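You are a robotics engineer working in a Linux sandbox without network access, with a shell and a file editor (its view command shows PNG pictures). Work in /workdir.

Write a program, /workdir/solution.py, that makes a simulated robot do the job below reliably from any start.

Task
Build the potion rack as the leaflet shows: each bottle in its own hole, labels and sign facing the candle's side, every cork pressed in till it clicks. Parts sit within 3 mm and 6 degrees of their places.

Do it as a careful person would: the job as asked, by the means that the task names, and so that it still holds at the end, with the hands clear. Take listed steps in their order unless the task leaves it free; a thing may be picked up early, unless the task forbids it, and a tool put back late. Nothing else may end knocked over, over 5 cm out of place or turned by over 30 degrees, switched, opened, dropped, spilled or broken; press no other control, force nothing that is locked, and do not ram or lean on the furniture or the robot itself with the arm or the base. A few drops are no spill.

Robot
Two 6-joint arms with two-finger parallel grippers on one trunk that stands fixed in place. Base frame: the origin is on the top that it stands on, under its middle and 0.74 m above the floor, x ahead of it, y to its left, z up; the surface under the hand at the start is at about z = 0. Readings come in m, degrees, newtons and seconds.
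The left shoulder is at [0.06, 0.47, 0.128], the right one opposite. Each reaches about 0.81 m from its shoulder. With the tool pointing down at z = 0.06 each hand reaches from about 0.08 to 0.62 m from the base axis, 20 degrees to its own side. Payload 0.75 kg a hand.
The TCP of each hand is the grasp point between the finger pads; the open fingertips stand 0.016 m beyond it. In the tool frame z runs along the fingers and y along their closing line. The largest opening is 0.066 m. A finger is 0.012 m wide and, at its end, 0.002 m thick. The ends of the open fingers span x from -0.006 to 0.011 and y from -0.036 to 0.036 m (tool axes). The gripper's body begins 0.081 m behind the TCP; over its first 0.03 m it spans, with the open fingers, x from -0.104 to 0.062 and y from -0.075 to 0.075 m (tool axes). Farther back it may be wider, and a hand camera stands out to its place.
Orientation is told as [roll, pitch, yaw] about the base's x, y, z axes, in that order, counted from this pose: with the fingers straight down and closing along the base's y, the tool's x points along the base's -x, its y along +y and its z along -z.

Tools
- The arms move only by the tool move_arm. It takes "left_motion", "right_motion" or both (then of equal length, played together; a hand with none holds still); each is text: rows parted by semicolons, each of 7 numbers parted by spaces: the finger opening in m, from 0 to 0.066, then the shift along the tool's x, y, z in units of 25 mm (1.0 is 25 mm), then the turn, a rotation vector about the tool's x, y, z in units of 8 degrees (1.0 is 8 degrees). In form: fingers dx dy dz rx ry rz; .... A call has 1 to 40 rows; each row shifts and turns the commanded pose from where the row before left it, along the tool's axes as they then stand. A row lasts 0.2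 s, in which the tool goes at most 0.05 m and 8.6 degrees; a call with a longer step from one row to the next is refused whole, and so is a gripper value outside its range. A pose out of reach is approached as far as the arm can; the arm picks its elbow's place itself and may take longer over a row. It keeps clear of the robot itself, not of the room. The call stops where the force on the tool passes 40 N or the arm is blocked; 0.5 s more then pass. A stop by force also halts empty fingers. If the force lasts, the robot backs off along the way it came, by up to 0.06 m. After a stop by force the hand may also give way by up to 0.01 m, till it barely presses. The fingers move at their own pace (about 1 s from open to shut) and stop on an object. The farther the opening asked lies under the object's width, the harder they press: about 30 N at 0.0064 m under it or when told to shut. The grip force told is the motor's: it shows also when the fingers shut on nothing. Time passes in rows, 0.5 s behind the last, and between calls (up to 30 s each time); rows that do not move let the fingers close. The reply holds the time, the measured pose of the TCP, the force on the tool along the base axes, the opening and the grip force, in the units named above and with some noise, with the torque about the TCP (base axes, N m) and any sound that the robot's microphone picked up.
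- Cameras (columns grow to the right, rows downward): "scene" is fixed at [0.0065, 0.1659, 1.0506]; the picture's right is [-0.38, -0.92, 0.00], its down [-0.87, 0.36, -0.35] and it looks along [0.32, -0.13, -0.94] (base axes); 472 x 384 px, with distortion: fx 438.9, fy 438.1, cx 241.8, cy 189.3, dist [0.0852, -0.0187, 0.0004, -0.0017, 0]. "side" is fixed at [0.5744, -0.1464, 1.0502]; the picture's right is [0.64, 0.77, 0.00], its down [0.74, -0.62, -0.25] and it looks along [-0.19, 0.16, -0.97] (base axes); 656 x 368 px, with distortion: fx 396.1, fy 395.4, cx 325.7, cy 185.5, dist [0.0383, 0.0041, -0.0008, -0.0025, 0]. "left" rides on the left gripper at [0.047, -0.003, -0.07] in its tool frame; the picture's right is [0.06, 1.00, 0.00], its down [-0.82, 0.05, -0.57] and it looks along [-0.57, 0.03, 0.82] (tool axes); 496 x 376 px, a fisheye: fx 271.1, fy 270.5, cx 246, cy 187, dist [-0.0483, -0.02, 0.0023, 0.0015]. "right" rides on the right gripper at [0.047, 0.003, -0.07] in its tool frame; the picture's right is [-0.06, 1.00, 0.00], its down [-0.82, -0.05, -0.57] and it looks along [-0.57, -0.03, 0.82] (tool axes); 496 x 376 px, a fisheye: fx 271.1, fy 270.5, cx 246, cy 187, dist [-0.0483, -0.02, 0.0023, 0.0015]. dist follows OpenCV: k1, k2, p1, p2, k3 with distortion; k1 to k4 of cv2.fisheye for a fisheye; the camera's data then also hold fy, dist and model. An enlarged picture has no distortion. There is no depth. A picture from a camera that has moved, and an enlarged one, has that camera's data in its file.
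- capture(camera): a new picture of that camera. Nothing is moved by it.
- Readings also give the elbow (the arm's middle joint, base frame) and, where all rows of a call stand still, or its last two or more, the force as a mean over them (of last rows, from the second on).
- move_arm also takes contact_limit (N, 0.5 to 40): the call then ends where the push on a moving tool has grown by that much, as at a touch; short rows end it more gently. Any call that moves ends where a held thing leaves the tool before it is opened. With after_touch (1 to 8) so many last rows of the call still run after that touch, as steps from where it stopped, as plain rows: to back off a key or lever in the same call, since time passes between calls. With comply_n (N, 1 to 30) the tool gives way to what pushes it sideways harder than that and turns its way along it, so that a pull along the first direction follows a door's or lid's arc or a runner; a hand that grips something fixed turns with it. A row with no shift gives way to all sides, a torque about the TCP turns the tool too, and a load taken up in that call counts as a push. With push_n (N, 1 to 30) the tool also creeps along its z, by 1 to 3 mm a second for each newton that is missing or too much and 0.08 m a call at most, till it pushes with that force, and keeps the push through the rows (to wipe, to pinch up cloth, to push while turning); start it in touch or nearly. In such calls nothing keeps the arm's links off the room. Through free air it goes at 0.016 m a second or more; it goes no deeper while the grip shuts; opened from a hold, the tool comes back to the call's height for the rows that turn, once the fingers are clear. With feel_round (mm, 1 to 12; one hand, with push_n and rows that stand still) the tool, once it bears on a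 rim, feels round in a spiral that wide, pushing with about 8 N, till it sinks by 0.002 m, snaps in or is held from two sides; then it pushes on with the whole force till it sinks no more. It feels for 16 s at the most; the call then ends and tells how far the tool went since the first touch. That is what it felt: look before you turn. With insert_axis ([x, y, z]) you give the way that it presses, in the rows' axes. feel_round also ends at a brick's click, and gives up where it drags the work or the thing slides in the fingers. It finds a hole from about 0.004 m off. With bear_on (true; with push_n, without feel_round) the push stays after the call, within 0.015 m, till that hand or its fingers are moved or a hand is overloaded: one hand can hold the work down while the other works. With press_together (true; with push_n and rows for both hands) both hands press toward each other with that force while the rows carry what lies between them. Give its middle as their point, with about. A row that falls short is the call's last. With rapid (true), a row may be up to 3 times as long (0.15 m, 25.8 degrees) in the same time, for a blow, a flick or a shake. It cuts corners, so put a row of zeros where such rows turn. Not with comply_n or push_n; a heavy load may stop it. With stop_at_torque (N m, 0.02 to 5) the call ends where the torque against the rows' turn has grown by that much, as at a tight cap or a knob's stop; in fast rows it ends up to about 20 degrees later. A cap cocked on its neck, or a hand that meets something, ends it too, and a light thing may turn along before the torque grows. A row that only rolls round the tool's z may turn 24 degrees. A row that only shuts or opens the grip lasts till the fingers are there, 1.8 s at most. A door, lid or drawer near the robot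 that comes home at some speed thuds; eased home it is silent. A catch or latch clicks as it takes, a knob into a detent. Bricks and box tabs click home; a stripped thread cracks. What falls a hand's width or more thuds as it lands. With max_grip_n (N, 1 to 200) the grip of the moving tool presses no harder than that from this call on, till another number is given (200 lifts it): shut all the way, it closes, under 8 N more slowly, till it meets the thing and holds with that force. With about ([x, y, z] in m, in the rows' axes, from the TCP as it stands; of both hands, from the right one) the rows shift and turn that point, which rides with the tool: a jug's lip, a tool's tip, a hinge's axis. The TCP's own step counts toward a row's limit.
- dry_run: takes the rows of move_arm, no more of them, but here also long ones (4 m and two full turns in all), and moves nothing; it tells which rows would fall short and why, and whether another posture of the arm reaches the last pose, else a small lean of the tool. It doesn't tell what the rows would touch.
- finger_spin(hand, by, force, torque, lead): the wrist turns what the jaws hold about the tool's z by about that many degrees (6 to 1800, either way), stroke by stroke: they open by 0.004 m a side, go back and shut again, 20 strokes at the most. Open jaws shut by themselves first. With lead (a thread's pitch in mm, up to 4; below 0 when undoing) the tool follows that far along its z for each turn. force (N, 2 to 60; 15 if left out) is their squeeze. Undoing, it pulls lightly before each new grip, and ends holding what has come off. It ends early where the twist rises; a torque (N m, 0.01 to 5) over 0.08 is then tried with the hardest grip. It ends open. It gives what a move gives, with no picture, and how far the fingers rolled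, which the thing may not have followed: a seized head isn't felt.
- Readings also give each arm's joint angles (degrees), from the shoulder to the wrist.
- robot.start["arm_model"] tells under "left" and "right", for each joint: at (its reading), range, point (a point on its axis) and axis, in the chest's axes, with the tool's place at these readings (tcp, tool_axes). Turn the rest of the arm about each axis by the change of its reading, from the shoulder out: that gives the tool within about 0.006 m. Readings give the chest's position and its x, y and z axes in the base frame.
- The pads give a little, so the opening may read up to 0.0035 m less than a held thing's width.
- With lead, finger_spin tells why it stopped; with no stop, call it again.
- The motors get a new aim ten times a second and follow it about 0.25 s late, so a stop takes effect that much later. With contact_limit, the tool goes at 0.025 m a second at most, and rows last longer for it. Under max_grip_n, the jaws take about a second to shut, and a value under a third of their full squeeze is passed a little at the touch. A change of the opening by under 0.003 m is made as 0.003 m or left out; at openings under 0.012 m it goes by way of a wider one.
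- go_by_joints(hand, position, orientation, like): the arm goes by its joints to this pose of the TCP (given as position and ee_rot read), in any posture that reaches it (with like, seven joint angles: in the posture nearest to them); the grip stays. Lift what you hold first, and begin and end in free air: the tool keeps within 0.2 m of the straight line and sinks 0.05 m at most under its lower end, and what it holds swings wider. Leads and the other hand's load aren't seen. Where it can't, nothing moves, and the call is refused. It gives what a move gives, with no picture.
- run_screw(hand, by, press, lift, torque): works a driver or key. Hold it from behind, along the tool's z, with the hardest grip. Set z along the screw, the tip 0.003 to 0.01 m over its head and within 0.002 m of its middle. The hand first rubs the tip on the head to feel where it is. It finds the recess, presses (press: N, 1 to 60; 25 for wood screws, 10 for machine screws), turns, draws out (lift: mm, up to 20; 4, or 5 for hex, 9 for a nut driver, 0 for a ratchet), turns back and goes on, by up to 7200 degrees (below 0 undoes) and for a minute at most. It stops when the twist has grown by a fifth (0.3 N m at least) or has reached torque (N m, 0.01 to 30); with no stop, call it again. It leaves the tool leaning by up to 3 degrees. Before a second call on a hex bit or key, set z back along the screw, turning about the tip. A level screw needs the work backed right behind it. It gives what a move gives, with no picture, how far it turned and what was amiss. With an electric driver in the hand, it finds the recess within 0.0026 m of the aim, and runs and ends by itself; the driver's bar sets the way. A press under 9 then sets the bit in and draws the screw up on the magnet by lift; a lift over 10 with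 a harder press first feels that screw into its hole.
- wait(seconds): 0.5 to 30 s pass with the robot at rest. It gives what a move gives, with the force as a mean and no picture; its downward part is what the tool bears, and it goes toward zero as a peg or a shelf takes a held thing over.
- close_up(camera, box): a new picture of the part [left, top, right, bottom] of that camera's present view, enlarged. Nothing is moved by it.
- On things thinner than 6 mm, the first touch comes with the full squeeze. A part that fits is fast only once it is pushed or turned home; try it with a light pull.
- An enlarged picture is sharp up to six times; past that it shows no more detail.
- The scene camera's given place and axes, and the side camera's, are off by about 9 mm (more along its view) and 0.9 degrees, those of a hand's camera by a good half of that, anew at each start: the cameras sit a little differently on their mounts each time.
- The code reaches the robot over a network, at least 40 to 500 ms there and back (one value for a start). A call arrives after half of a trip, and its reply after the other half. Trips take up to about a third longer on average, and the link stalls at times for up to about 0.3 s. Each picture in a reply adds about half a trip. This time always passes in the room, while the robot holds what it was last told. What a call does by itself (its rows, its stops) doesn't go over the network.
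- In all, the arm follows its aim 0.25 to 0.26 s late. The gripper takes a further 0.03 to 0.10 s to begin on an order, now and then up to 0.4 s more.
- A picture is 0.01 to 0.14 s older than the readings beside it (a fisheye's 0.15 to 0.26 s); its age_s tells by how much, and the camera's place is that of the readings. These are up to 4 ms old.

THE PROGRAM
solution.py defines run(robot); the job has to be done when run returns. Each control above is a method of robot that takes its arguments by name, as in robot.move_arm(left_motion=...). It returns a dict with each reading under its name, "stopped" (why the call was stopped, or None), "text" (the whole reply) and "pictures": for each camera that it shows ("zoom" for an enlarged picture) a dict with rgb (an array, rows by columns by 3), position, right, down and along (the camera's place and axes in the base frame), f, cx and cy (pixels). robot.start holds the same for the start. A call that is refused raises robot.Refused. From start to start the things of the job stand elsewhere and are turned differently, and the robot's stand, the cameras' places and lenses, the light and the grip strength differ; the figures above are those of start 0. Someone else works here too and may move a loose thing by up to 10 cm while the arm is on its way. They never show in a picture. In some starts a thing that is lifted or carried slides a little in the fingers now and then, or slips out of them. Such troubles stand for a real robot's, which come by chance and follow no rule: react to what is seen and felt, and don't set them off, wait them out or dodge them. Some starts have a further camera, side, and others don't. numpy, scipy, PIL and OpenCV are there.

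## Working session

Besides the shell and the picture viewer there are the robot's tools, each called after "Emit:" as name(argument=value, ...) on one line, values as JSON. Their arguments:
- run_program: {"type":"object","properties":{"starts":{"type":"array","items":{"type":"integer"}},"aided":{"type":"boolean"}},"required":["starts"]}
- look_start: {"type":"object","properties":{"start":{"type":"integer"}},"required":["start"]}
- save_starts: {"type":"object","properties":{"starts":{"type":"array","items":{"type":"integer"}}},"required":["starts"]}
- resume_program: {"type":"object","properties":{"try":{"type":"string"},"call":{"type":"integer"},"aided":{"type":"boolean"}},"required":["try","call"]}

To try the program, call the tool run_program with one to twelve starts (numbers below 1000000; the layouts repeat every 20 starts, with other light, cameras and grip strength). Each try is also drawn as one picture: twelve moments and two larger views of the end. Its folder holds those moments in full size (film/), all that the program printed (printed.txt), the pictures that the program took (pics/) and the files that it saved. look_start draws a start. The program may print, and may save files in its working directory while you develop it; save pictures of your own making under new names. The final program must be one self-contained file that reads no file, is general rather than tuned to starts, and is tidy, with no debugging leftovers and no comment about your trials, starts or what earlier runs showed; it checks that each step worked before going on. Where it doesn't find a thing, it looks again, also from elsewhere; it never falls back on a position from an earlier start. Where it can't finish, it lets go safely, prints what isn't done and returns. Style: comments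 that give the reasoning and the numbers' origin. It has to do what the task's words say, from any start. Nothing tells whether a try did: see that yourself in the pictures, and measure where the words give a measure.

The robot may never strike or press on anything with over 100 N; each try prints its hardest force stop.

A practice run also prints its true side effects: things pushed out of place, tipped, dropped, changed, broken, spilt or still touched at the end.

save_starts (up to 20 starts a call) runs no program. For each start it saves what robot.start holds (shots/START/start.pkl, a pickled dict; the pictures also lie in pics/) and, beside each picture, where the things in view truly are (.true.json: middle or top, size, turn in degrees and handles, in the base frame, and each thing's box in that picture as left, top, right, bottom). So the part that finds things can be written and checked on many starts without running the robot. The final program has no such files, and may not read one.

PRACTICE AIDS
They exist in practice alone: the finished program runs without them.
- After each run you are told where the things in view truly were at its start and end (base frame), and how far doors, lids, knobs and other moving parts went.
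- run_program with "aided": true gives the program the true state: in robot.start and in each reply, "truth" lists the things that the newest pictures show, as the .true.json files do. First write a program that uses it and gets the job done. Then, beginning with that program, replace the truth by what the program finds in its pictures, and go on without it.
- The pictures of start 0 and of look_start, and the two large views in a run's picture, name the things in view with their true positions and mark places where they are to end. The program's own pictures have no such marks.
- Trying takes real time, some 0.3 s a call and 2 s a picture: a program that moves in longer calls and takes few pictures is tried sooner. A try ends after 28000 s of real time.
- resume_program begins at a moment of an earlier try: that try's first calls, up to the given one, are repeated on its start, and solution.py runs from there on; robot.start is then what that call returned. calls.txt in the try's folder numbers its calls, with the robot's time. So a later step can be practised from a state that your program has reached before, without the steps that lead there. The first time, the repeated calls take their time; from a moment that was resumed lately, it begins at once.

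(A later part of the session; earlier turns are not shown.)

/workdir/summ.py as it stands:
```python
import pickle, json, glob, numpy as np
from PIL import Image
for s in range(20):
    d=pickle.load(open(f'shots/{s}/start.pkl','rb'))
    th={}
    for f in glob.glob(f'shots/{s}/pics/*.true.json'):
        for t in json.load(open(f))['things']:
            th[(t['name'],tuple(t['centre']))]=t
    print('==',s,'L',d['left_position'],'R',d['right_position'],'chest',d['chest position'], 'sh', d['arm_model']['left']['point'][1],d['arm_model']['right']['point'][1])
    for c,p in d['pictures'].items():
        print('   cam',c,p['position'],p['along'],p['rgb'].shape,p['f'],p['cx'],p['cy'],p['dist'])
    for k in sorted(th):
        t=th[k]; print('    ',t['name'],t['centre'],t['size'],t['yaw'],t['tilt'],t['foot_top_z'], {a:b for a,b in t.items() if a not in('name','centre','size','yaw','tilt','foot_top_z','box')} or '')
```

```bash
cd /workdir; sed -i "s/t\['size'\],t\['yaw'\],t\['tilt'\],t\['foot_top_z'\]/t.get('size'),t.get('yaw'),t.get('tilt'),t.get('foot_top_z')/" summ.py; python3 summ.py > summ.txt; grep -v "cam left\|cam right" summ.txt | cut -c1-170 | sed -n 20,200p
```

```text
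== 1 L [0.3671, 0.2615, 0.2478] R [0.2732, -0.0979, 0.2676] chest [0.0, -0.0001, 0.1281] sh [0.06, 0.47, 0.0] [0.06, -0.47, 0.0]
   cam scene [-0.2665  0.4579  0.7687] [ 0.5646 -0.5221 -0.6392] (384, 472, 3) 376.8 241.8 189.3 [ 0.0852 -0.0187  0.0004 -0.0017  0.    ]
   cam side [0.0642 0.0701 1.0918] [ 0.1788 -0.0502 -0.9826] (368, 656, 3) 382.2 325.7 185.5 [ 0.0383  0.0041 -0.0008 -0.0025  0.    ]
     cork stopper [0.166, -0.018, 0.01] [0.019, 0.019, 0.019] -148.0 0 [0.0, 0.019] 
     cork stopper [0.285, 0.156, 0.018] [0.019, 0.019, 0.019] -116.0 0 [0.008, 0.027] 
     cork stopper [0.437, -0.094, 0.018] [0.019, 0.019, 0.019] 68.0 0 [0.008, 0.027] 
     cork stopper [0.454, -0.268, 0.018] [0.019, 0.019, 0.019] -97.0 0 [0.008, 0.027] 
     holed shelf [0.237, -0.015, 0.018] [0.216, 0.054, 0.004] -90.0 0 [0.016, 0.02] 
     potion bottle [0.109, -0.123, 0.033] [0.03, 0.03, 0.066] -124.0 0 [0.0, 0.066] 
     potion bottle [0.357, -0.336, 0.041] [0.03, 0.03, 0.066] 55.0 0 [0.008, 0.074] 
     potion bottle [0.471, 0.232, 0.041] [0.03, 0.03, 0.066] -99.0 0 [0.008, 0.074] 
     potion bottle [0.599, 0.247, 0.033] [0.03, 0.03, 0.066] 117.0 0 [0.0, 0.066] 
     potion project board [0.355, -0.015, 0.008] [0.66, 0.33, 0.016] -90.0 0 [0.0, 0.016] 
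     potion rack plinth [0.335, -0.015, 0.015] [0.236, 0.084, 0.013] -90.0 0 [0.008, 0.021] 
     potions sign [0.47, -0.015, 0.027] [0.216, 0.004, 0.038] -90.0 0 [0.008, 0.046] 
     purple t-shirt [0.333, 0.479, 0.032] None None None None {'corners': [[0.232, 0.53, 0.004], [0.38, 0.362, 0.008], [0.432, 0.435, 0.002], [0.262, 0.579, 0.004]], 'top
     rack end [0.46, -0.305, 0.069] [0.006, 0.054, 0.123] -90.0 0 [0.008, 0.131] 
     rack end [0.46, 0.275, 0.069] [0.006, 0.054, 0.123] -90.0 0 [0.008, 0.131] 
     resin candle [0.46, -0.378, 0.008] [0.016, 0.016, 0.06] -180.0 90 [-0.003, 0.019] 
== 2 L [0.4141, 0.3116, 0.2206] R [0.3486, -0.0633, 0.2184] chest [0.0002, -0.0, 0.1279] sh [0.06, 0.47, 0.0] [0.06, -0.47, 0.0]
   cam scene [-0.1146  0.4447  0.8978] [ 0.3122 -0.467  -0.8273] (384, 472, 3) 403.8 241.8 189.3 [ 0.0852 -0.0187  0.0004 -0.0017  0.    ]
   cam side [ 0.1356 -0.4197  1.3989] [ 0.0284  0.3003 -0.9534] (368, 656, 3) 493.5 325.7 185.5 [ 0.0383  0.0041 -0.0008 -0.0025  0.    ]
     cork stopper [0.205, 0.262, 0.018] [0.019, 0.019, 0.019] -107.0 0 [0.008, 0.027] 
     cork stopper [0.255, 0.087, 0.018] [0.019, 0.019, 0.019] 158.0 0 [0.008, 0.027] 
     cork stopper [0.353, -0.188, 0.018] [0.019, 0.019, 0.019] -80.0 0 [0.008, 0.027] 
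     cork stopper [0.444, -0.321, 0.018] [0.019, 0.019, 0.019] 57.0 0 [0.008, 0.027] 
     holed shelf [0.187, -0.065, 0.018] [0.216, 0.054, 0.004] -90.0 0 [0.016, 0.02] 
     potion bottle [0.092, -0.14, 0.033] [0.03, 0.03, 0.066] -40.0 0 [0.0, 0.066] 
     potion bottle [0.277, -0.384, 0.041] [0.03, 0.03, 0.066] -90.0 0 [0.008, 0.074] 
     potion bottle [0.407, 0.13, 0.041] [0.03, 0.03, 0.066] -55.0 0 [0.008, 0.074] 
     potion bottle [0.545, 0.264, 0.033] [0.03, 0.03, 0.066] 115.0 0 [0.0, 0.066] 
     potion leaflet [0.566, -0.065, 0.133] [0.42, 0.193, 0.265] -90.0 0 [0.0, 0.265] 
     potion project board [0.305, -0.065, 0.008] [0.66, 0.33, 0.016] -90.0 0 [0.0, 0.016] 
     potion rack plinth [0.285, -0.065, 0.015] [0.236, 0.084, 0.013] -90.0 0 [0.008, 0.021] 
     potions sign [0.42, -0.065, 0.027] [0.216, 0.004, 0.038] -90.0 0 [0.008, 0.046] 
     rack end [0.41, -0.355, 0.069] [0.006, 0.054, 0.123] -90.0 0 [0.008, 0.131] 
     rack end [0.41, 0.225, 0.069] [0.006, 0.054, 0.123] -90.0 0 [0.008, 0.131] 
     resin candle [0.343, -0.345, 0.038] [0.016, 0.016, 0.06] -7.0 0 [0.008, 0.068] 
== 3 L [0.3533, 0.2245, 0.221] R [0.2812, -0.0699, 0.2567] chest [0.0001, -0.0, 0.1279] sh [0.06, 0.47, 0.0] [0.06, -0.47, 0.0]
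   cam scene [0.4081 0.6091 0.7947] [-0.0467 -0.6666 -0.744 ] (384, 472, 3) 357.1 241.8 189.3 [ 0.0852 -0.0187  0.0004 -0.0017  0.    ]
   cam side [ 0.0949 -0.1671  1.0321] [ 0.3532  0.1318 -0.9262] (368, 656, 3) 430.1 325.7 185.5 [ 0.0383  0.0041 -0.0008 -0.0025  0.    ]
     cork stopper [0.105, 0.049, 0.01] [0.019, 0.019, 0.019] -32.0 0 [0.0, 0.019] 
     cork stopper [0.394, -0.287, 0.018] [0.019, 0.019, 0.019] -171.0 0 [0.008, 0.027] 
     cork stopper [0.421, -0.083, 0.018] [0.019, 0.019, 0.019] -57.0 0 [0.008, 0.027] 
     cork stopper [0.421, 0.191, 0.018] [0.019, 0.019, 0.019] -19.0 0 [0.008, 0.027] 
     holed shelf [0.237, -0.015, 0.018] [0.216, 0.054, 0.004] -90.0 0 [0.016, 0.02] 
     potion bottle [0.316, -0.231, 0.041] [0.03, 0.03, 0.066] -61.0 0 [0.008, 0.074] 
     potion bottle [0.512, -0.405, 0.033] [0.03, 0.03, 0.066] -102.0 0 [0.0, 0.066] 
     potion bottle [0.58, 0.322, 0.033] [0.03, 0.03, 0.066] 30.0 0 [0.0, 0.066] 
     potion bottle [0.591, 0.251, 0.033] [0.03, 0.03, 0.066] 141.0 0 [0.0, 0.066] 
     potion project board [0.355, -0.015, 0.008] [0.66, 0.33, 0.016] -90.0 0 [0.0, 0.016] 
     potion rack plinth [0.335, -0.015, 0.015] [0.236, 0.084, 0.013] -90.0 0 [0.008, 0.021] 
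     potions sign [0.47, -0.015, 0.027] [0.216, 0.004, 0.038] -90.0 0 [0.008, 0.046] 
     purple t-shirt [0.333, 0.479, 0.032] None None None None {'corners': [[0.232, 0.53, 0.004], [0.38, 0.362, 0.008], [0.432, 0.435, 0.002], [0.262, 0.579, 0.004]], 'top
     rack end [0.46, -0.305, 0.069] [0.006, 0.054, 0.123] -90.0 0 [0.008, 0.131] 
     rack end [0.46, 0.275, 0.069] [0.006, 0.054, 0.123] -90.0 0 [0.008, 0.131] 
     resin candle [0.469, -0.185, 0.038] [0.016, 0.016, 0.06] 45.0 0 [0.008, 0.068] 
== 4 L [0.3325, 0.1223, 0.22] R [0.3236, -0.1443, 0.2433] chest [0.0, 0.0001, 0.128] sh [0.06, 0.47, 0.0] [0.06, -0.47, 0.0]
   cam scene [-0.3341  0.8046  0.8456] [ 0.4621 -0.6855 -0.5626] (384, 472, 3) 511.3 241.8 189.3 [ 0.0852 -0.0187  0.0004 -0.0017  0.    ]
   cam side [0.0557 0.1427 1.0383] [ 0.1437 -0.179  -0.9733] (368, 656, 3) 343.0 325.7 185.5 [ 0.0383  0.0041 -0.0008 -0.0025  0.    ]
     cork stopper [0.334, -0.223, 0.018] [0.019, 0.019, 0.019] -139.0 0 [0.008, 0.027] 
     cork stopper [0.398, -0.366, 0.018] [0.019, 0.019, 0.019] 96.0 0 [0.008, 0.027] 
     cork stopper [0.419, 0.298, 0.01] [0.019, 0.019, 0.019] 130.0 0 [0.0, 0.019] 
     cork stopper [0.572, 0.226, 0.01] [0.019, 0.019, 0.019] 41.0 0 [0.0, 0.019] 
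     holed shelf [0.237, -0.065, 0.018] [0.216, 0.054, 0.004] -90.0 0 [0.016, 0.02] 
     potion bottle [0.231, -0.435, 0.015] [0.03, 0.03, 0.066] -136.0 90 [0.0, 0.03] 
     potion bottle [0.236, 0.254, 0.041] [0.03, 0.03, 0.066] -106.0 0 [0.008, 0.074] 
     potion bottle [0.295, -0.388, 0.041] [0.03, 0.03, 0.066] -84.0 0 [0.008, 0.074] 
     potion bottle [0.314, 0.29, 0.036] [0.03, 0.03, 0.066] 29.0 19 [0.0, 0.072] 
     potion leaflet [0.616, -0.065, 0.133] [0.42, 0.193, 0.265] -90.0 0 [0.0, 0.265] 
     potion project board [0.355, -0.065, 0.008] [0.66, 0.33, 0.016] -90.0 0 [0.0, 0.016] 
     potion rack plinth [0.335, -0.065, 0.015] [0.236, 0.084, 0.013] -90.0 0 [0.008, 0.021] 
     potions sign [0.47, -0.065, 0.027] [0.216, 0.004, 0.038] -90.0 0 [0.008, 0.046] 
     rack end [0.46, -0.355, 0.069] [0.006, 0.054, 0.123] -90.0 0 [0.008, 0.131] 
     rack end [0.46, 0.225, 0.069] [0.006, 0.054, 0.123] -90.0 0 [0.008, 0.131] 
     resin candle [0.339, -0.305, 0.038] [0.016, 0.016, 0.06] 24.0 0 [0.008, 0.068] 
== 5 L [0.3237, 0.1444, 0.2204] R [0.3118, -0.169, 0.2535] chest [-0.0001, 0.0001, 0.128] sh [0.06, 0.47, 0.0] [0.06, -0.47, 0.0]
   cam scene [0.0919 0.4842 0.9113] [ 0.2659 -0.4896 -0.8304] (384, 472, 3) 511.3 241.8 189.3 [ 0.0852 -0.0187  0.0004 -0.0017  0.    ]
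   cam side [-0.0837  1.1266  0.5347] [ 0.2739 -0.9006 -0.3375] (368, 656, 3) 493.5 325.7 185.5 [ 0.0383  0.0041 -0.0008 -0.0025  0.    ]
     cork stopper [0.149, -0.09, 0.01] [0.019, 0.019, 0.019] 67.0 0 [0.0, 0.019] 
     cork stopper [0.512, 0.309, 0.018] [0.019, 0.019, 0.019] 172.0 0 [0.008, 0.027] 
     cork stopper [0.519, -0.262, 0.018] [0.019, 0.019, 0.019] -136.0 0 [0.008, 0.027] 
     cork stopper [0.577, -0.267, 0.01] [0.019, 0.019, 0.019] 175.0 0 [0.0, 0.019] 
     holed shelf [0.237, -0.015, 0.018] [0.216, 0.054, 0.004] -90.0 0 [0.016, 0.02] 
     potion bottle [0.155, -0.353, 0.015] [0.03, 0.03, 0.066] 108.0 90 [0.0, 0.03] 
     potion bottle [0.276, 0.282, 0.041] [0.03, 0.03, 0.066] -104.0 0 [0.008, 0.074] 
     potion bottle [0.414, -0.147, 0.041] [0.03, 0.03, 0.066] 101.0 0 [0.008, 0.074] 
     potion bottle [0.489, 0.204, 0.041] [0.03, 0.03, 0.066] -100.0 0 [0.008, 0.074] 
     potion leaflet [0.616, -0.015, 0.133] [0.42, 0.193, 0.265] -90.0 0 [0.0, 0.265] 
     potion project board [0.355, -0.015, 0.008] [0.66, 0.33, 0.016] -90.0 0 [0.0, 0.016] 
     potion rack plinth [0.335, -0.015, 0.015] [0.236, 0.084, 0.013] -90.0 0 [0.008, 0.021] 
     potions sign [0.47, -0.015, 0.027] [0.216, 0.004, 0.038] -90.0 0 [0.008, 0.046] 
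     rack end [0.46, -0.305, 0.069] [0.006, 0.054, 0.123] -90.0 0 [0.008, 0.131] 
     rack end [0.46, 0.275, 0.069] [0.006, 0.054, 0.123] -90.0 0 [0.008, 0.131] 
     resin candle [0.405, -0.27, 0.038] [0.016, 0.016, 0.06] -135.0 0 [0.008, 0.068] 
== 6 L [0.3104, 0.1717, 0.2856] R [0.2859, -0.0493, 0.2677] chest [-0.0, -0.0001, 0.1281] sh [0.06, 0.47, 0.0] [0.06, -0.47, 0.0]
   cam scene [0.454  0.5988 0.7807] [-0.1976 -0.6592 -0.7256] (384, 472, 3) 429.4 241.8 189.3 [ 0.0852 -0.0187  0.0004 -0.0017  0.    ]
   cam side [-0.4238  0.9326  0.5202] [ 0.5615 -0.7641 -0.3176] (368, 656, 3) 493.5 325.7 185.5 [ 0.0383  0.0041 -0.0008 -0.0025  0.    ]
     cork stopper [0.268, -0.148, 0.018] [0.019, 0.019, 0.019] 73.0 0 [0.008, 0.027] 
     cork stopper [0.352, 0.24, 0.018] [0.019, 0.019, 0.019] 25.0 0 [0.008, 0.027] 
     cork stopper [0.402, 0.234, 0.018] [0.019, 0.019, 0.019] 116.0 0 [0.008, 0.027] 
     cork stopper [0.423, -0.163, 0.018] [0.019, 0.019, 0.019] -66.0 0 [0.008, 0.027] 
     holed shelf [0.237, -0.015, 0.018] [0.216, 0.054, 0.004] -90.0 0 [0.016, 0.02] 
     potion bottle [0.144, 0.225, 0.015] [0.03, 0.03, 0.066] 75.0 90 [0.0, 0.03] 
     potion bottle [0.258, -0.31, 0.041] [0.03, 0.03, 0.066] 91.0 0 [0.008, 0.074] 
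     potion bottle [0.495, 0.233, 0.041] [0.03, 0.03, 0.066] -139.0 0 [0.008, 0.074] 
     potion bottle [0.587, -0.27, 0.033] [0.03, 0.03, 0.066] 95.0 0 [0.0, 0.066] 
     potion leaflet [0.616, -0.015, 0.133] [0.42, 0.193, 0.265] -90.0 0 [0.0, 0.265] 
     potion project board [0.355, -0.015, 0.008] [0.66, 0.33, 0.016] -90.0 0 [0.0, 0.016] 
     potion rack plinth [0.335, -0.015, 0.015] [0.236, 0.084, 0.013] -90.0 0 [0.008, 0.021] 
     potions sign [0.47, -0.015, 0.027] [0.216, 0.004, 0.038] -90.0 0 [0.008, 0.046] 
     rack end [0.46, -0.305, 0.069] [0.006, 0.054, 0.123] -90.0 0 [0.008, 0.131] 
     rack end [0.46, 0.275, 0.069] [0.006, 0.054, 0.123] -90.0 0 [0.008, 0.131] 
     resin candle [0.553, -0.368, 0.03] [0.016, 0.016, 0.06] 77.0 0 [0.0, 0.06] 
== 7 L [0.3225, 0.147, 0.2208] R [0.2804, -0.0748, 0.2677] chest [-0.0001, 0.0001, 0.1282] sh [0.06, 0.47, 0.0] [0.06, -0.47, 0.0]
   cam scene [ 0.5001 -0.5097  0.8895] [-0.2279  0.5082 -0.8305] (384, 472, 3) 405.3 241.8 189.3 [ 0.0852 -0.0187  0.0004 -0.0017  0.    ]
   cam side [-0.1701 -0.0145  1.3287] [ 3.631e-01  2.000e-04 -9.317e-01] (368, 656, 3) 493.5 325.7 185.5 [ 0.0383  0.0041 -0.0008 -0.0025  0.    ]
     cork stopper [0.125, -0.102, 0.01] [0.019, 0.019, 0.019] -164.0 0 [0.0, 0.019] 
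     cork stopper [0.272, 0.133, 0.018] [0.019, 0.019, 0.019] 15.0 0 [0.008, 0.027] 
     cork stopper [0.406, -0.111, 0.018] [0.019, 0.019, 0.019] 142.0 0 [0.008, 0.027] 
     cork stopper [0.558, 0.299, 0.01] [0.019, 0.019, 0.019] -95.0 0 [0.0, 0.019] 
     holed shelf [0.237, -0.015, 0.018] [0.216, 0.054, 0.004] -90.0 0 [0.016, 0.02] 
     potion bottle [0.285, -0.192, 0.041] [0.03, 0.03, 0.066] 148.0 0 [0.008, 0.074] 
     potion bottle [0.384, 0.239, 0.041] [0.03, 0.03, 0.066] 141.0 0 [0.008, 0.074] 
     potion bottle [0.393, 0.16, 0.041] [0.03, 0.03, 0.066] -156.0 0 [0.008, 0.074] 
     potion bottle [0.394, -0.314, 0.041] [0.03, 0.03, 0.066] -43.0 0 [0.008, 0.074] 
     potion leaflet [0.616, -0.015, 0.133] [0.42, 0.193, 0.265] -90.0 0 [0.0, 0.265] 
     potion project board [0.355, -0.015, 0.008] [0.66, 0.33, 0.016] -90.0 0 [0.0, 0.016] 
     potion rack plinth [0.335, -0.015, 0.015] [0.236, 0.084, 0.013] -90.0 0 [0.008, 0.021] 
     potions sign [0.47, -0.015, 0.027] [0.216, 0.004, 0.038] -90.0 0 [0.008, 0.046] 
     rack end [0.46, -0.305, 0.069] [0.006, 0.054, 0.123] -90.0 0 [0.008, 0.131] 
     rack end [0.46, 0.275, 0.069] [0.006, 0.054, 0.123] -90.0 0 [0.008, 0.131] 
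     resin candle [0.269, -0.331, 0.038] [0.016, 0.016, 0.06] 27.0 0 [0.008, 0.068] 
== 8 L [0.2973, 0.1932, 0.2802] R [0.3524, -0.0369, 0.2186] chest [0.0, -0.0001, 0.1281] sh [0.06, 0.47, 0.0] [0.06, -0.47, 0.0]
   cam scene [ 0.0704 -0.1058  1.0292] [ 0.2416  0.2075 -0.9479] (384, 472, 3) 399.1 241.8 189.3 [ 0.0852 -0.0187  0.0004 -0.0017  0.    ]
   cam side [0.3601 0.2932 1.3684] [-0.0956 -0.1795 -0.9791] (368, 656, 3) 493.5 325.7 185.5 [ 0.0383  0.0041 -0.0008 -0.0025  0.    ]
     cork stopper [0.273, 0.252, 0.018] [0.019, 0.019, 0.019] -153.0 0 [0.008, 0.027] 
     cork stopper [0.286, 0.375, 0.01] [0.019, 0.019, 0.019] 28.0 0 [0.0, 0.019] 
     cork stopper [0.307, -0.314, 0.018] [0.019, 0.019, 0.019] -132.0 0 [0.008, 0.027] 
     cork stopper [0.484, -0.215, 0.018] [0.019, 0.019, 0.019] -32.0 0 [0.008, 0.027] 
     holed shelf [0.237, -0.015, 0.018] [0.216, 0.054, 0.004] -90.0 0 [0.016, 0.02] 
     potion bottle [0.131, 0.251, 0.015] [0.03, 0.03, 0.066] -8.0 90 [0.0, 0.03] 
     potion bottle [0.244, -0.264, 0.041] [0.03, 0.03, 0.066] -46.0 0 [0.008, 0.074] 
     potion bottle [0.244, 0.147, 0.041] [0.03, 0.03, 0.066] -79.0 0 [0.008, 0.074] 
     potion bottle [0.351, -0.165, 0.041] [0.03, 0.03, 0.066] 22.0 0 [0.008, 0.074] 
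     potion leaflet [0.616, -0.015, 0.133] [0.42, 0.193, 0.265] -90.0 0 [0.0, 0.265] 
     potion project board [0.355, -0.015, 0.008] [0.66, 0.33, 0.016] -90.0 0 [0.0, 0.016] 
     potion rack plinth [0.335, -0.015, 0.015] [0.236, 0.084, 0.013] -90.0 0 [0.008, 0.021] 
     potions sign [0.47, -0.015, 0.027] [0.216, 0.004, 0.038] -90.0 0 [0.008, 0.046] 
     rack end [0.46, -0.305, 0.069] [0.006, 0.054, 0.123] -90.0 0 [0.008, 0.131] 
     rack end [0.46, 0.275, 0.069] [0.006, 0.054, 0.123] -90.0 0 [0.008, 0.131] 
     resin candle [0.194, -0.209, 0.038] [0.016, 0.016, 0.06] -150.0 0 [0.008, 0.068] 
== 9 L [0.3192, 0.154, 0.221] R [0.3315, -0.1251, 0.2199] chest [0.0001, -0.0002, 0.1278] sh [0.06, 0.47, 0.0] [0.06, -0.47, 0.0]
   cam scene [-0.6086  1.509   1.5155] [ 0.3748 -0.6923 -0.6167] (384, 472, 3) 511.3 241.8 189.3 [ 0.0852 -0.0187  0.0004 -0.0017  0.    ]
   cam side [ 0.3146 -0.1956  1.0822] [-0.0572  0.1568 -0.986 ] (368, 656, 3) 372.7 325.7 185.5 [ 0.0383  0.0041 -0.0008 -0.0025  0.    ]
     cork stopper [0.313, -0.216, 0.018] [0.019, 0.019, 0.019] -97.0 0 [0.008, 0.027] 
     cork stopper [0.346, -0.246, 0.018] [0.019, 0.019, 0.019] 178.0 0 [0.008, 0.027] 
     cork stopper [0.356, 0.239, 0.018] [0.019, 0.019, 0.019] 136.0 0 [0.008, 0.027] 
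     cork stopper [0.492, 0.304, 0.01] [0.019, 0.019, 0.019] -16.0 0 [0.0, 0.019] 
     holed shelf [0.187, -0.065, 0.018] [0.216, 0.054, 0.004] -90.0 0 [0.016, 0.02] 
     potion bottle [0.096, -0.126, 0.033] [0.03, 0.03, 0.066] 92.0 0 [0.0, 0.066] 
     potion bottle [0.169, 0.121, 0.041] [0.03, 0.03, 0.066] -37.0 0 [0.008, 0.074] 
     potion bottle [0.222, 0.12, 0.041] [0.03, 0.03, 0.066] -90.0 0 [0.008, 0.074] 
     potion bottle [0.331, -0.297, 0.041] [0.03, 0.03, 0.066] -108.0 0 [0.008, 0.074] 
     potion leaflet [0.566, -0.065, 0.133] [0.42, 0.193, 0.265] -90.0 0 [0.0, 0.265] 
     potion project board [0.305, -0.065, 0.008] [0.66, 0.33, 0.016] -90.0 0 [0.0, 0.016] 
     potion rack plinth [0.285, -0.065, 0.015] [0.236, 0.084, 0.013] -90.0 0 [0.008, 0.021] 
     potions sign [0.42, -0.065, 0.027] [0.216, 0.004, 0.038] -90.0 0 [0.008, 0.046] 
     rack end [0.41, -0.355, 0.069] [0.006, 0.054, 0.123] -90.0 0 [0.008, 0.131] 
     rack end [0.41, 0.225, 0.069] [0.006, 0.054, 0.123] -90.0 0 [0.008, 0.131] 
     resin candle [0.402, -0.223, 0.038] [0.016, 0.016, 0.06] 100.0 0 [0.008, 0.068] 
== 10 L [0.3314, 0.1255, 0.22] R [0.3373, -0.109, 0.2446] chest [0.0001, -0.0001, 0.1279] sh [0.06, 0.47, 0.0] [0.06, -0.47, 0.0]
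   cam scene [-0.1408  0.413   0.6887] [ 0.5642 -0.5141 -0.6461] (384, 472, 3) 460.5 241.8 189.3 [ 0.0852 -0.0187  0.0004 -0.0017  0.    ]
   cam side [ 0.1153 -0.2421  0.9642] [ 0.2281  0.2834 -0.9315] (368, 656, 3) 365.9 325.7 185.5 [ 0.0383  0.0041 -0.0008 -0.0025  0.    ]
     cork stopper [0.17, -0.173, 0.01] [0.019, 0.019, 0.019] -154.0 0 [0.0, 0.019] 
     cork stopper [0.195, 0.113, 0.018] [0.019, 0.019, 0.019] 99.0 0 [0.008, 0.027] 
     cork stopper [0.389, -0.355, 0.018] [0.019, 0.019, 0.019] 5.0 0 [0.008, 0.027] 
     cork stopper [0.411, 0.11, 0.018] [0.019, 0.019, 0.019] 31.0 0 [0.008, 0.027] 
     holed shelf [0.237, -0.065, 0.018] [0.216, 0.054, 0.004] -90.0 0 [0.016, 0.02] 
     potion bottle [0.124, 0.034, 0.033] [0.03, 0.03, 0.066] -78.0 0 [0.0, 0.066] 
     potion bottle [0.296, 0.201, 0.041] [0.03, 0.03, 0.066] -64.0 0 [0.008, 0.074] 
```

View /workdir/pics/scenes0.png

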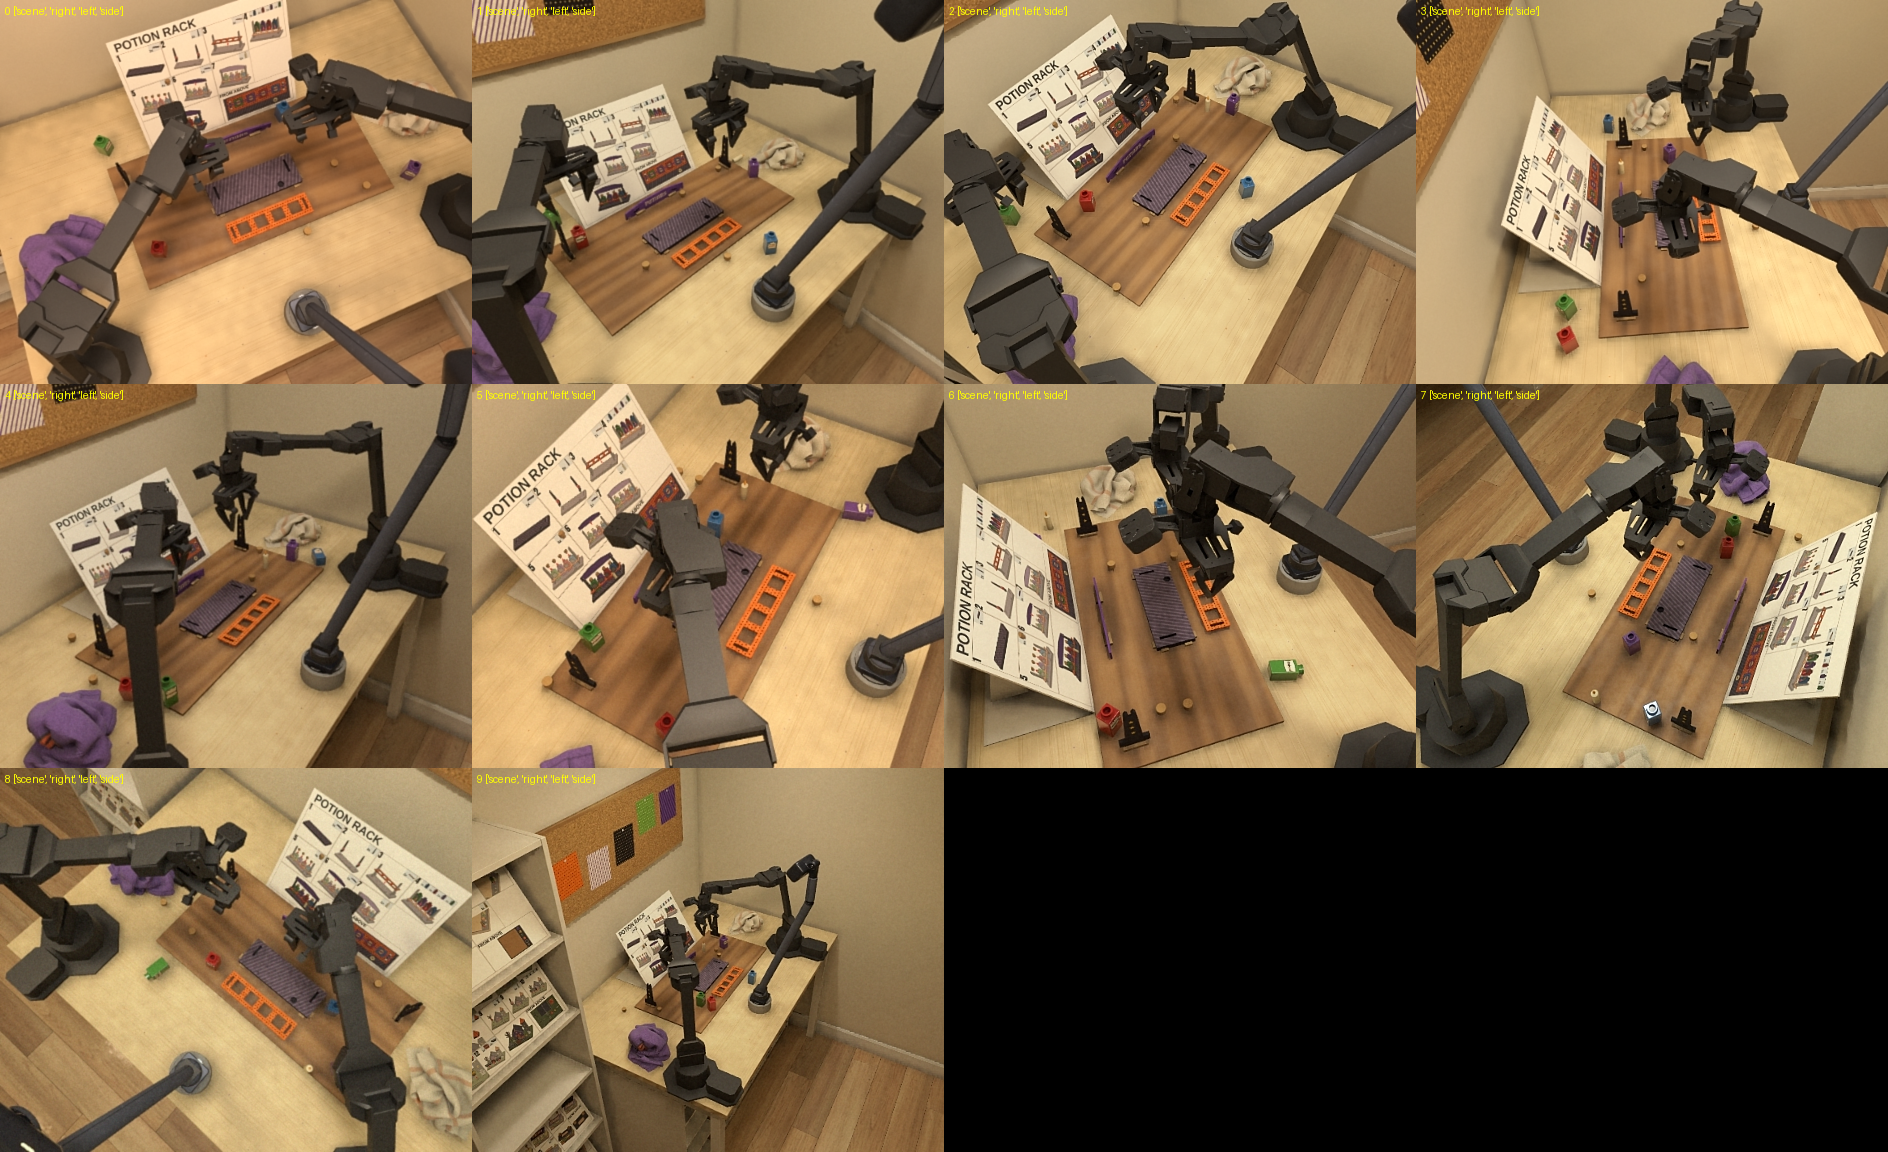

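View /workdir/pics/scenes1.png

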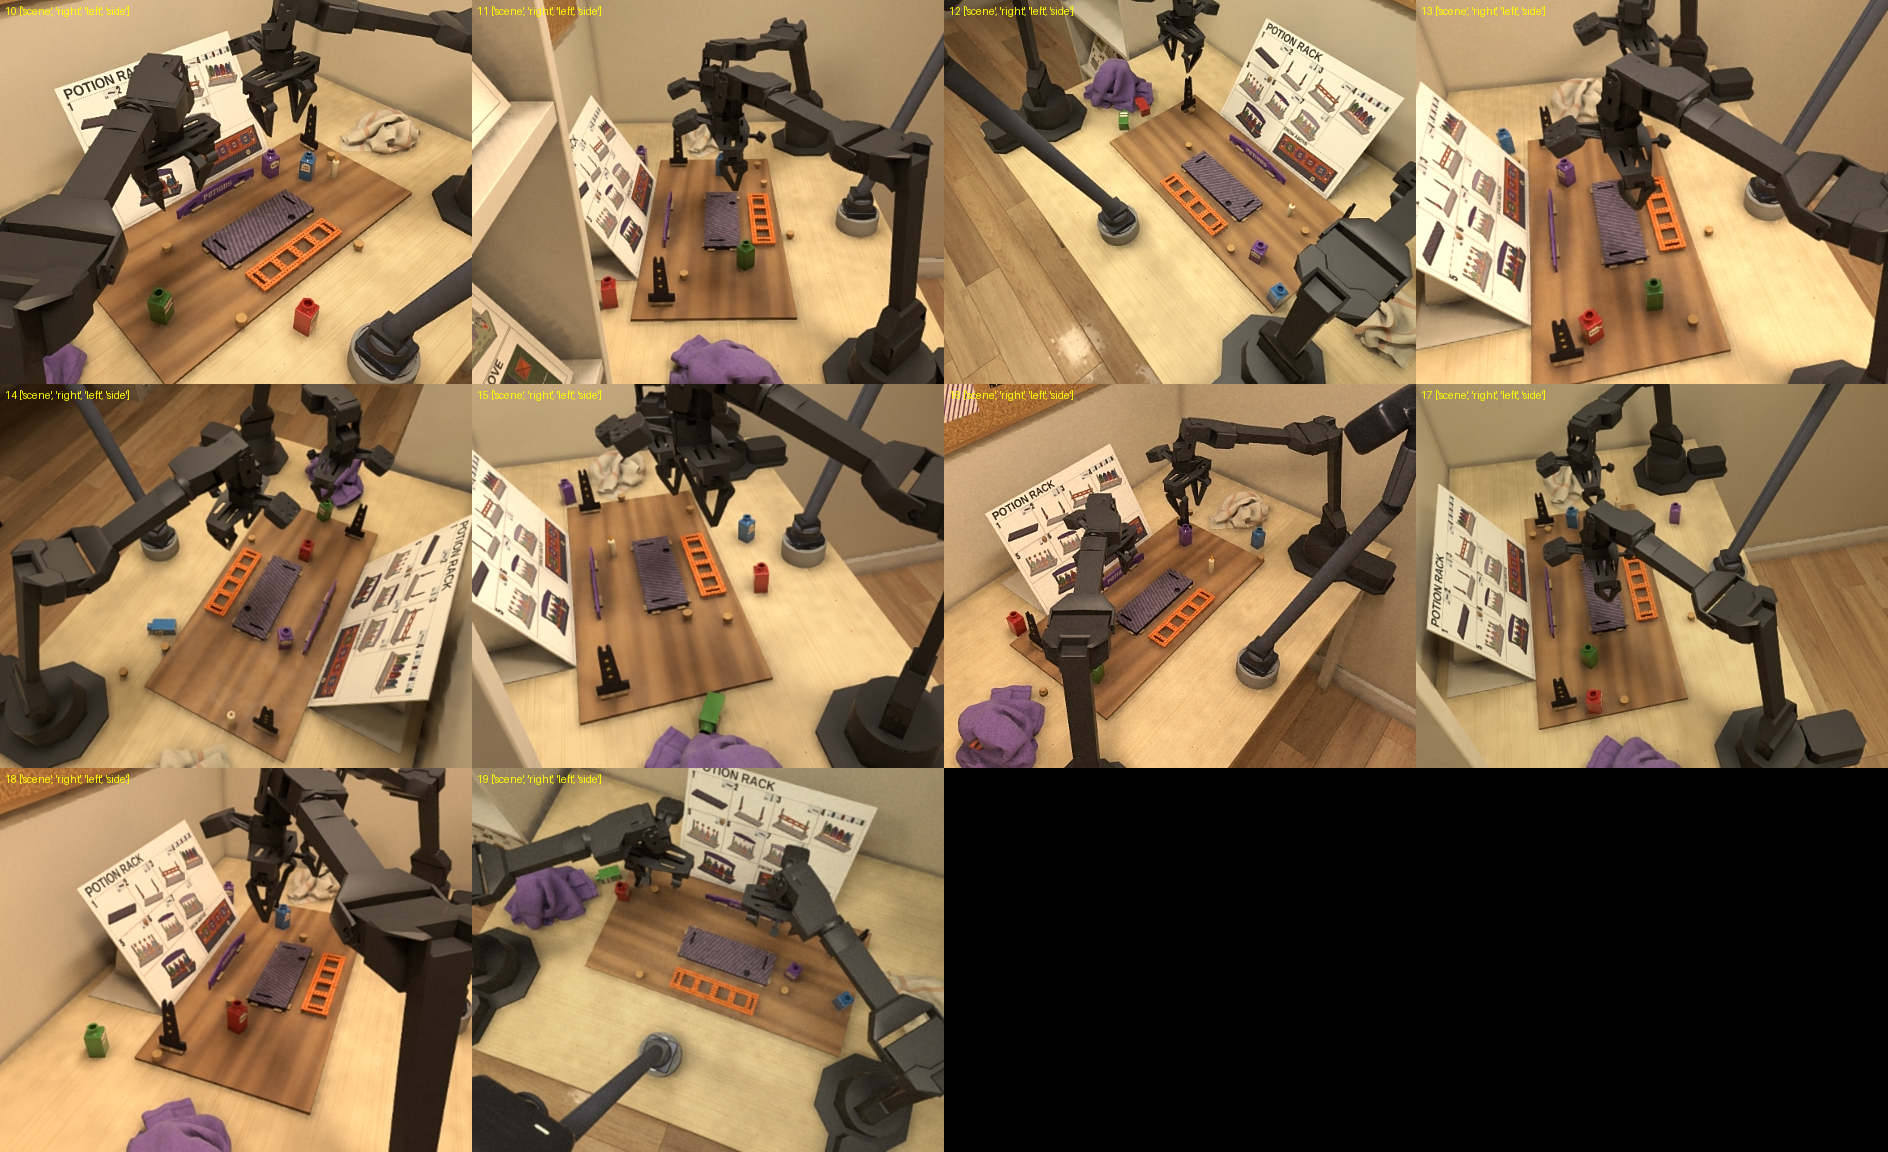

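```bash
cd /workdir; cat > summ2.py <<'E'
import pickle, json, glob, numpy as np
for s in range(20):
    th={}
    for f in glob.glob(f'shots/{s}/pics/*.true.json'):
        for t in json.load(open(f))['things']:
            th[(t['name'],tuple(t['centre']))]=t
    P=[t for t in th.values() if 'plinth' in t['name']][0]
    o=f"{s} P{P['centre'][:2]} y{P['yaw']:.0f} "
    for k in sorted(th):
        t=th[k]
        if t['name'] in('potion bottle','resin candle','cork stopper'):
            o+=f"{ {'p':'B','r':'K','c':'c'}[t['name'][0]]}({t['centre'][0]*1000:.0f},{t['centre'][1]*1000:.0f}"+(f",z{t['centre'][2]*1000:.0f} y{t['yaw']:.0f} T{t['tilt']}" if t['tilt'] else '')+') '
    print(o)
E
python3 summ2.py; grep -h "shirt\|towel\|cloth" summ.txt | sort -u | cut -c1-400; awk '{print $1,$2}' summ.txt | grep -v == | sort | uniq -c
```

```text
0 P[0.335, -0.015] y-90 c(171,-88) c(219,-275) c(305,-228) c(374,200) B(211,-394) B(264,260) B(486,-163) B(574,299) K(563,-291) 
1 P[0.335, -0.015] y-90 c(166,-18) c(285,156) c(437,-94) c(454,-268) B(109,-123) B(357,-336) B(471,232) B(599,247) K(460,-378,z8 y-180 T90) 
2 P[0.285, -0.065] y-90 c(205,262) c(255,87) c(353,-188) c(444,-321) B(92,-140) B(277,-384) B(407,130) B(545,264) K(343,-345) 
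3 P[0.335, -0.015] y-90 c(105,49) c(394,-287) c(421,-83) c(421,191) B(316,-231) B(512,-405) B(580,322) B(591,251) K(469,-185) 
4 P[0.335, -0.065] y-90 c(334,-223) c(398,-366) c(419,298) c(572,226) B(231,-435,z15 y-136 T90) B(236,254) B(295,-388) B(314,290,z36 y29 T19) K(339,-305) 
5 P[0.335, -0.015] y-90 c(149,-90) c(512,309) c(519,-262) c(577,-267) B(155,-353,z15 y108 T90) B(276,282) B(414,-147) B(489,204) K(405,-270) 
6 P[0.335, -0.015] y-90 c(268,-148) c(352,240) c(402,234) c(423,-163) B(144,225,z15 y75 T90) B(258,-310) B(495,233) B(587,-270) K(553,-368) 
7 P[0.335, -0.015] y-90 c(125,-102) c(272,133) c(406,-111) c(558,299) B(285,-192) B(384,239) B(393,160) B(394,-314) K(269,-331) 
8 P[0.335, -0.015] y-90 c(273,252) c(286,375) c(307,-314) c(484,-215) B(131,251,z15 y-8 T90) B(244,-264) B(244,147) B(351,-165) K(194,-209) 
9 P[0.285, -0.065] y-90 c(313,-216) c(346,-246) c(356,239) c(492,304) B(96,-126) B(169,121) B(222,120) B(331,-297) K(402,-223) 
10 P[0.335, -0.065] y-90 c(170,-173) c(195,113) c(389,-355) c(411,110) B(124,34) B(296,201) B(384,-262) B(448,-207) K(343,-310) 
11 P[0.335, -0.015] y-90 c(170,50) c(215,-178) c(225,-283) c(419,202) B(284,159) B(331,-252) B(567,264) B(572,-320) K(571,-267) 
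12 P[0.285, -0.065] y-90 c(171,-228) c(304,94) c(345,-307) c(404,200) B(166,-379) B(208,-280) B(223,308,z15 y-36 T90) B(299,322,z16 y-102 T87) K(357,-247) 
13 P[0.335, -0.015] y-90 c(151,57) c(242,257) c(454,-334) c(547,-260) B(300,202) B(416,240) B(430,-162) B(568,-319) K(250,-304) 
14 P[0.335, -0.015] y-90 c(133,-340) c(181,-251) c(215,128) c(576,248) B(147,-211,z15 y29 T90) B(361,304) B(369,143) B(420,-118) K(394,-325) 
15 P[0.335, -0.015] y-90 c(214,-231) c(230,168) c(303,137) c(377,-337) B(106,-95) B(133,84) B(315,364,z15 y-121 T90) B(512,-384) K(423,-104) 
16 P[0.335, -0.015] y-90 c(197,-332) c(351,354,z10 y-100 T180) c(452,241) c(497,-382) B(246,-391) B(283,253) B(418,-256) B(541,271) K(285,-205) 
17 P[0.335, -0.015] y-90 c(127,104) c(331,297) c(453,-273) c(496,-259) B(83,-252) B(379,-288) B(392,178) B(395,294) K(244,-319) 
18 P[0.335, -0.015] y-90 c(327,-171) c(407,122) c(460,-275) c(474,307) B(369,180) B(397,-221) B(591,322) B(592,-313) K(217,-201) 
19 P[0.285, -0.065] y-90 c(163,121) c(245,-228) c(372,-313) c(392,174) B(264,-364) B(293,-233) B(351,245) B(391,310,z15 y128 T90) K(361,-439,z10 y-1 T87) 
     purple t-shirt [0.283, 0.43, 0.031] None None None None {'corners': [[0.182, 0.48, 0.004], [0.33, 0.315, 0.009], [0.382, 0.385, 0.002], [0.212, 0.529, 0.003]], 'top_z': 0.111, 'own_corners': [[0.204, 0.425, 0.001], [0.276, 0.433, 0.001], [0.333, 0.332, 0.001], [0.228, 0.506, 0.001]], 'lies_open': 0.2, 'neck': [0.367, 0.407, 0.005]}
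     purple t-shirt [0.333, 0.479, 0.032] None None None None {'corners': [[0.232, 0.53, 0.004], [0.38, 0.362, 0.008], [0.432, 0.435, 0.002], [0.262, 0.579, 0.004]], 'top_z': 0.111, 'own_corners': [[0.254, 0.475, 0.001], [0.326, 0.483, 0.001], [0.382, 0.381, 0.001], [0.278, 0.556, 0.001]], 'lies_open': 0.2, 'neck': [0.417, 0.457, 0.005]}
     20 cam left
     20 cam right
     20 cam scene
     20 cam side
     80 cork stopper
      1 cotton napkin
     20 holed shelf
     80 potion bottle
     17 potion leaflet
     19 potion project
     20 potion rack
     20 potions sign
      3 purple t-shirt
     40 rack end
     20 resin candle
```

```bash
cd /workdir; cat > solution.py <<'E'
import numpy as np, pickle
from scipy.spatial.transform import Rotation as Rot
def run(robot):
    print([m for m in dir(robot) if not m.startswith('_')])
    # tool x = -base x, y=+y, z=-z
    r=robot.move_arm(left_motion=';'.join(['0.066 0.5 1 -0.3 0 0 0']*8), right_motion=';'.join(['0.066 0.5 -1 -0.3 0 0 0']*8))
    print(r['text']); print(list(r['pictures']))
    r=robot.capture(camera='scene'); print(r['text']); print(r.keys())
    for box in ([100,0,305,155],[110,40,200,110],[190,10,290,90],[120,90,220,155],[200,60,305,135],[200,140,320,250],[90,125,150,195],[195,105,295,160]):
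        r=robot.close_up(camera='scene',box=box)
        p=r['pictures']['zoom']; print(box,{a:(b if a!='rgb' else b.shape) for a,b in p.items()})
E
```

```text
(no output)
```

Emit:
run_program(starts=[0], aided=true)

```text
start 0: the program ran to its end; ended at 4 s after 10 calls; force stops 0; side effects: none; picture: runs/003_start0/film.png
truly, at the start (base frame, m): rack end middle [0.46, 0.275, 0.069], turned -90.0 degrees; rack end middle [0.46, -0.305, 0.069], turned -90.0 degrees; holed shelf middle [0.237, -0.015, 0.018], turned -90.0 degrees; potion bottle middle [0.574, 0.299, 0.033], turned -45.0 degrees; potion bottle middle [0.211, -0.394, 0.033], turned -139.0 degrees; potion bottle middle [0.264, 0.26, 0.041], turned 153.0 degrees; potion bottle middle [0.486, -0.163, 0.041], turned -86.0 degrees; potions sign middle [0.47, -0.015, 0.027], turned -90.0 degrees; resin candle middle [0.563, -0.291, 0.03], turned 22.0 degrees; cork stopper middle [0.171, -0.088, 0.01], turned 13.0 degrees; cork stopper middle [0.219, -0.275, 0.018], turned 14.0 degrees; cork stopper middle [0.374, 0.2, 0.018], turned 121.0 degrees; cork stopper middle [0.305, -0.228, 0.018], turned 58.0 degrees; potion rack plinth middle [0.335, -0.015, 0.015], turned -90.0 degrees; potion project board middle [0.355, -0.015, 0.008], turned -90.0 degrees; potion leaflet middle [0.616, -0.015, 0.133], turned -90.0 degrees
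truly, at the end (base frame, m): rack end middle [0.46, 0.275, 0.069], turned -90.0 degrees; rack end middle [0.46, -0.305, 0.069], turned -90.0 degrees; holed shelf middle [0.237, -0.015, 0.018], turned -90.0 degrees; potion bottle middle [0.574, 0.299, 0.033], turned -45.0 degrees; potion bottle middle [0.211, -0.394, 0.033], turned -139.0 degrees; potion bottle middle [0.264, 0.26, 0.041], turned 153.0 degrees; potion bottle middle [0.486, -0.163, 0.041], turned -86.0 degrees; potions sign middle [0.47, -0.015, 0.027], turned -90.0 degrees; resin candle middle [0.563, -0.291, 0.03], turned 22.0 degrees; cork stopper middle [0.171, -0.088, 0.01], turned 13.0 degrees; cork stopper middle [0.219, -0.275, 0.018], turned 14.0 degrees; cork stopper middle [0.374, 0.2, 0.018], turned 121.0 degrees; cork stopper middle [0.305, -0.228, 0.018], turned 58.0 degrees; purple t-shirt middle [0.333, 0.479, 0.032], its own corners (two of the hem, then the upper outer ends) [[0.254, 0.475, 0.001], [0.326, 0.483, 0.001], [0.382, 0.381, 0.001], [0.278, 0.556, 0.001]], the middle of its top edge [0.417, 0.457, 0.005], 20% lying open; cotton napkin middle [0.354, -0.488, 0.023], its own corners [[0.36, -0.498, 0.001], [0.314, -0.585, 0.001], [0.379, -0.514, 0.001], [0.401, -0.366, 0.001]], 21% lying open; potion rack plinth middle [0.335, -0.015, 0.015], turned -90.0 degrees
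 turn about the tool's z of: [210.0, -130.0]
right joints allow a turn about the tool's z of: [130.0, -210.0]
chest position: [-0.0, -0.0001, 0.1283]
chest axes: [[1.0, 0.0, 0.0], [0.0, 1.0, 0.0], [0.0, 0.0, 1.0]]
[]
taken
dict_keys(['stopped', 'text', 'taken', 'truth', 'pictures'])
[100, 0, 305, 155] {'position': array([0.0065, 0.1659, 1.0506]), 'right': array([-0.3838, -0.9234,  0.    ]), 'down': array([-0.8657,  0.3598, -0.348 ]), 'along': array([ 0.3214, -0.1336, -0.9375]), 'f': 1018.1, 'cx': 325.4, 'cy': 447.3, 'age_s': 0.034, 'rgb': (383, 472, 3)}
[110, 40, 200, 110] {'position': array([0.0065, 0.1659, 1.0506]), 'right': array([-0.3838, -0.9234,  0.    ]), 'down': array([-0.8657,  0.3598, -0.348 ]), 'along': array([ 0.3214, -0.1336, -0.9375]), 'f': 2326.8, 'cx': 690.8, 'cy': 792.2, 'age_s': 0.023, 'rgb': (383, 472, 3)}
[190, 10, 290, 90] {'position': array([0.0065, 0.1659, 1.0506]), 'right': array([-0.3838, -0.9234,  0.    ]), 'down': array([-0.8657,  0.3598, -0.348 ]), 'along': array([ 0.3214, -0.1336, -0.9375]), 'f': 2083.3, 'cx': 244.1, 'cy': 847.0, 'age_s': 0.025, 'rgb': (383, 472, 3)}
[120, 90, 220, 155] {'position': array([0.0065, 0.1659, 1.0506]), 'right': array([-0.3838, -0.9234,  0.    ]), 'down': array([-0.8657,  0.3598, -0.348 ]), 'along': array([ 0.3214, -0.1336, -0.9375]), 'f': 2090.0, 'cx': 575.2, 'cy': 508.3, 'age_s': 0.024, 'rgb': (383, 472, 3)}
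[200, 60, 305, 135] {'position': array([0.0065, 0.1659, 1.0506]), 'right': array([-0.3838, -0.9234,  0.    ]), 'down': array([-0.8657,  0.3598, -0.348 ]), 'along': array([ 0.3214, -0.1336, -0.9375]), 'f': 1977.5, 'cx': 187.7, 'cy': 603.3, 'age_s': 0.047, 'rgb': (383, 472, 3)}
[200, 140, 320, 250] {'position': array([0.0065, 0.1659, 1.0506]), 'right': array([-0.3838, -0.9234,  0.    ]), 'down': array([-0.8657,  0.3598, -0.348 ]), 'along': array([ 0.3214, -0.1336, -0.9375]), 'f': 1525.8, 'cx': 172.8, 'cy': 171.5, 'age_s': 0.026, 'rgb': (383, 472, 3)}
[90, 125, 150, 195] {'position': array([0.0065, 0.1659, 1.0506]), 'right': array([-0.3838, -0.9234,  0.    ]), 'down': array([-0.8657,  0.3598, -0.348 ]), 'along': array([ 0.3214, -0.1336, -0.9375]), 'f': 2410.5, 'cx': 898.5, 'cy': 351.6, 'age_s': 0.048, 'rgb': (383, 472, 3)}
[195, 105, 295, 160] {'position': array([0.0065, 0.1659, 1.0506]), 'right': array([-0.3838, -0.9234,  0.    ]), 'down': array([-0.8657,  0.3598, -0.348 ]), 'along': array([ 0.3214, -0.1336, -0.9375]), 'f': 2074.9, 'cx': 220.7, 'cy': 459.5, 'age_s': 0.027, 'rgb': (383, 472, 3)}
```

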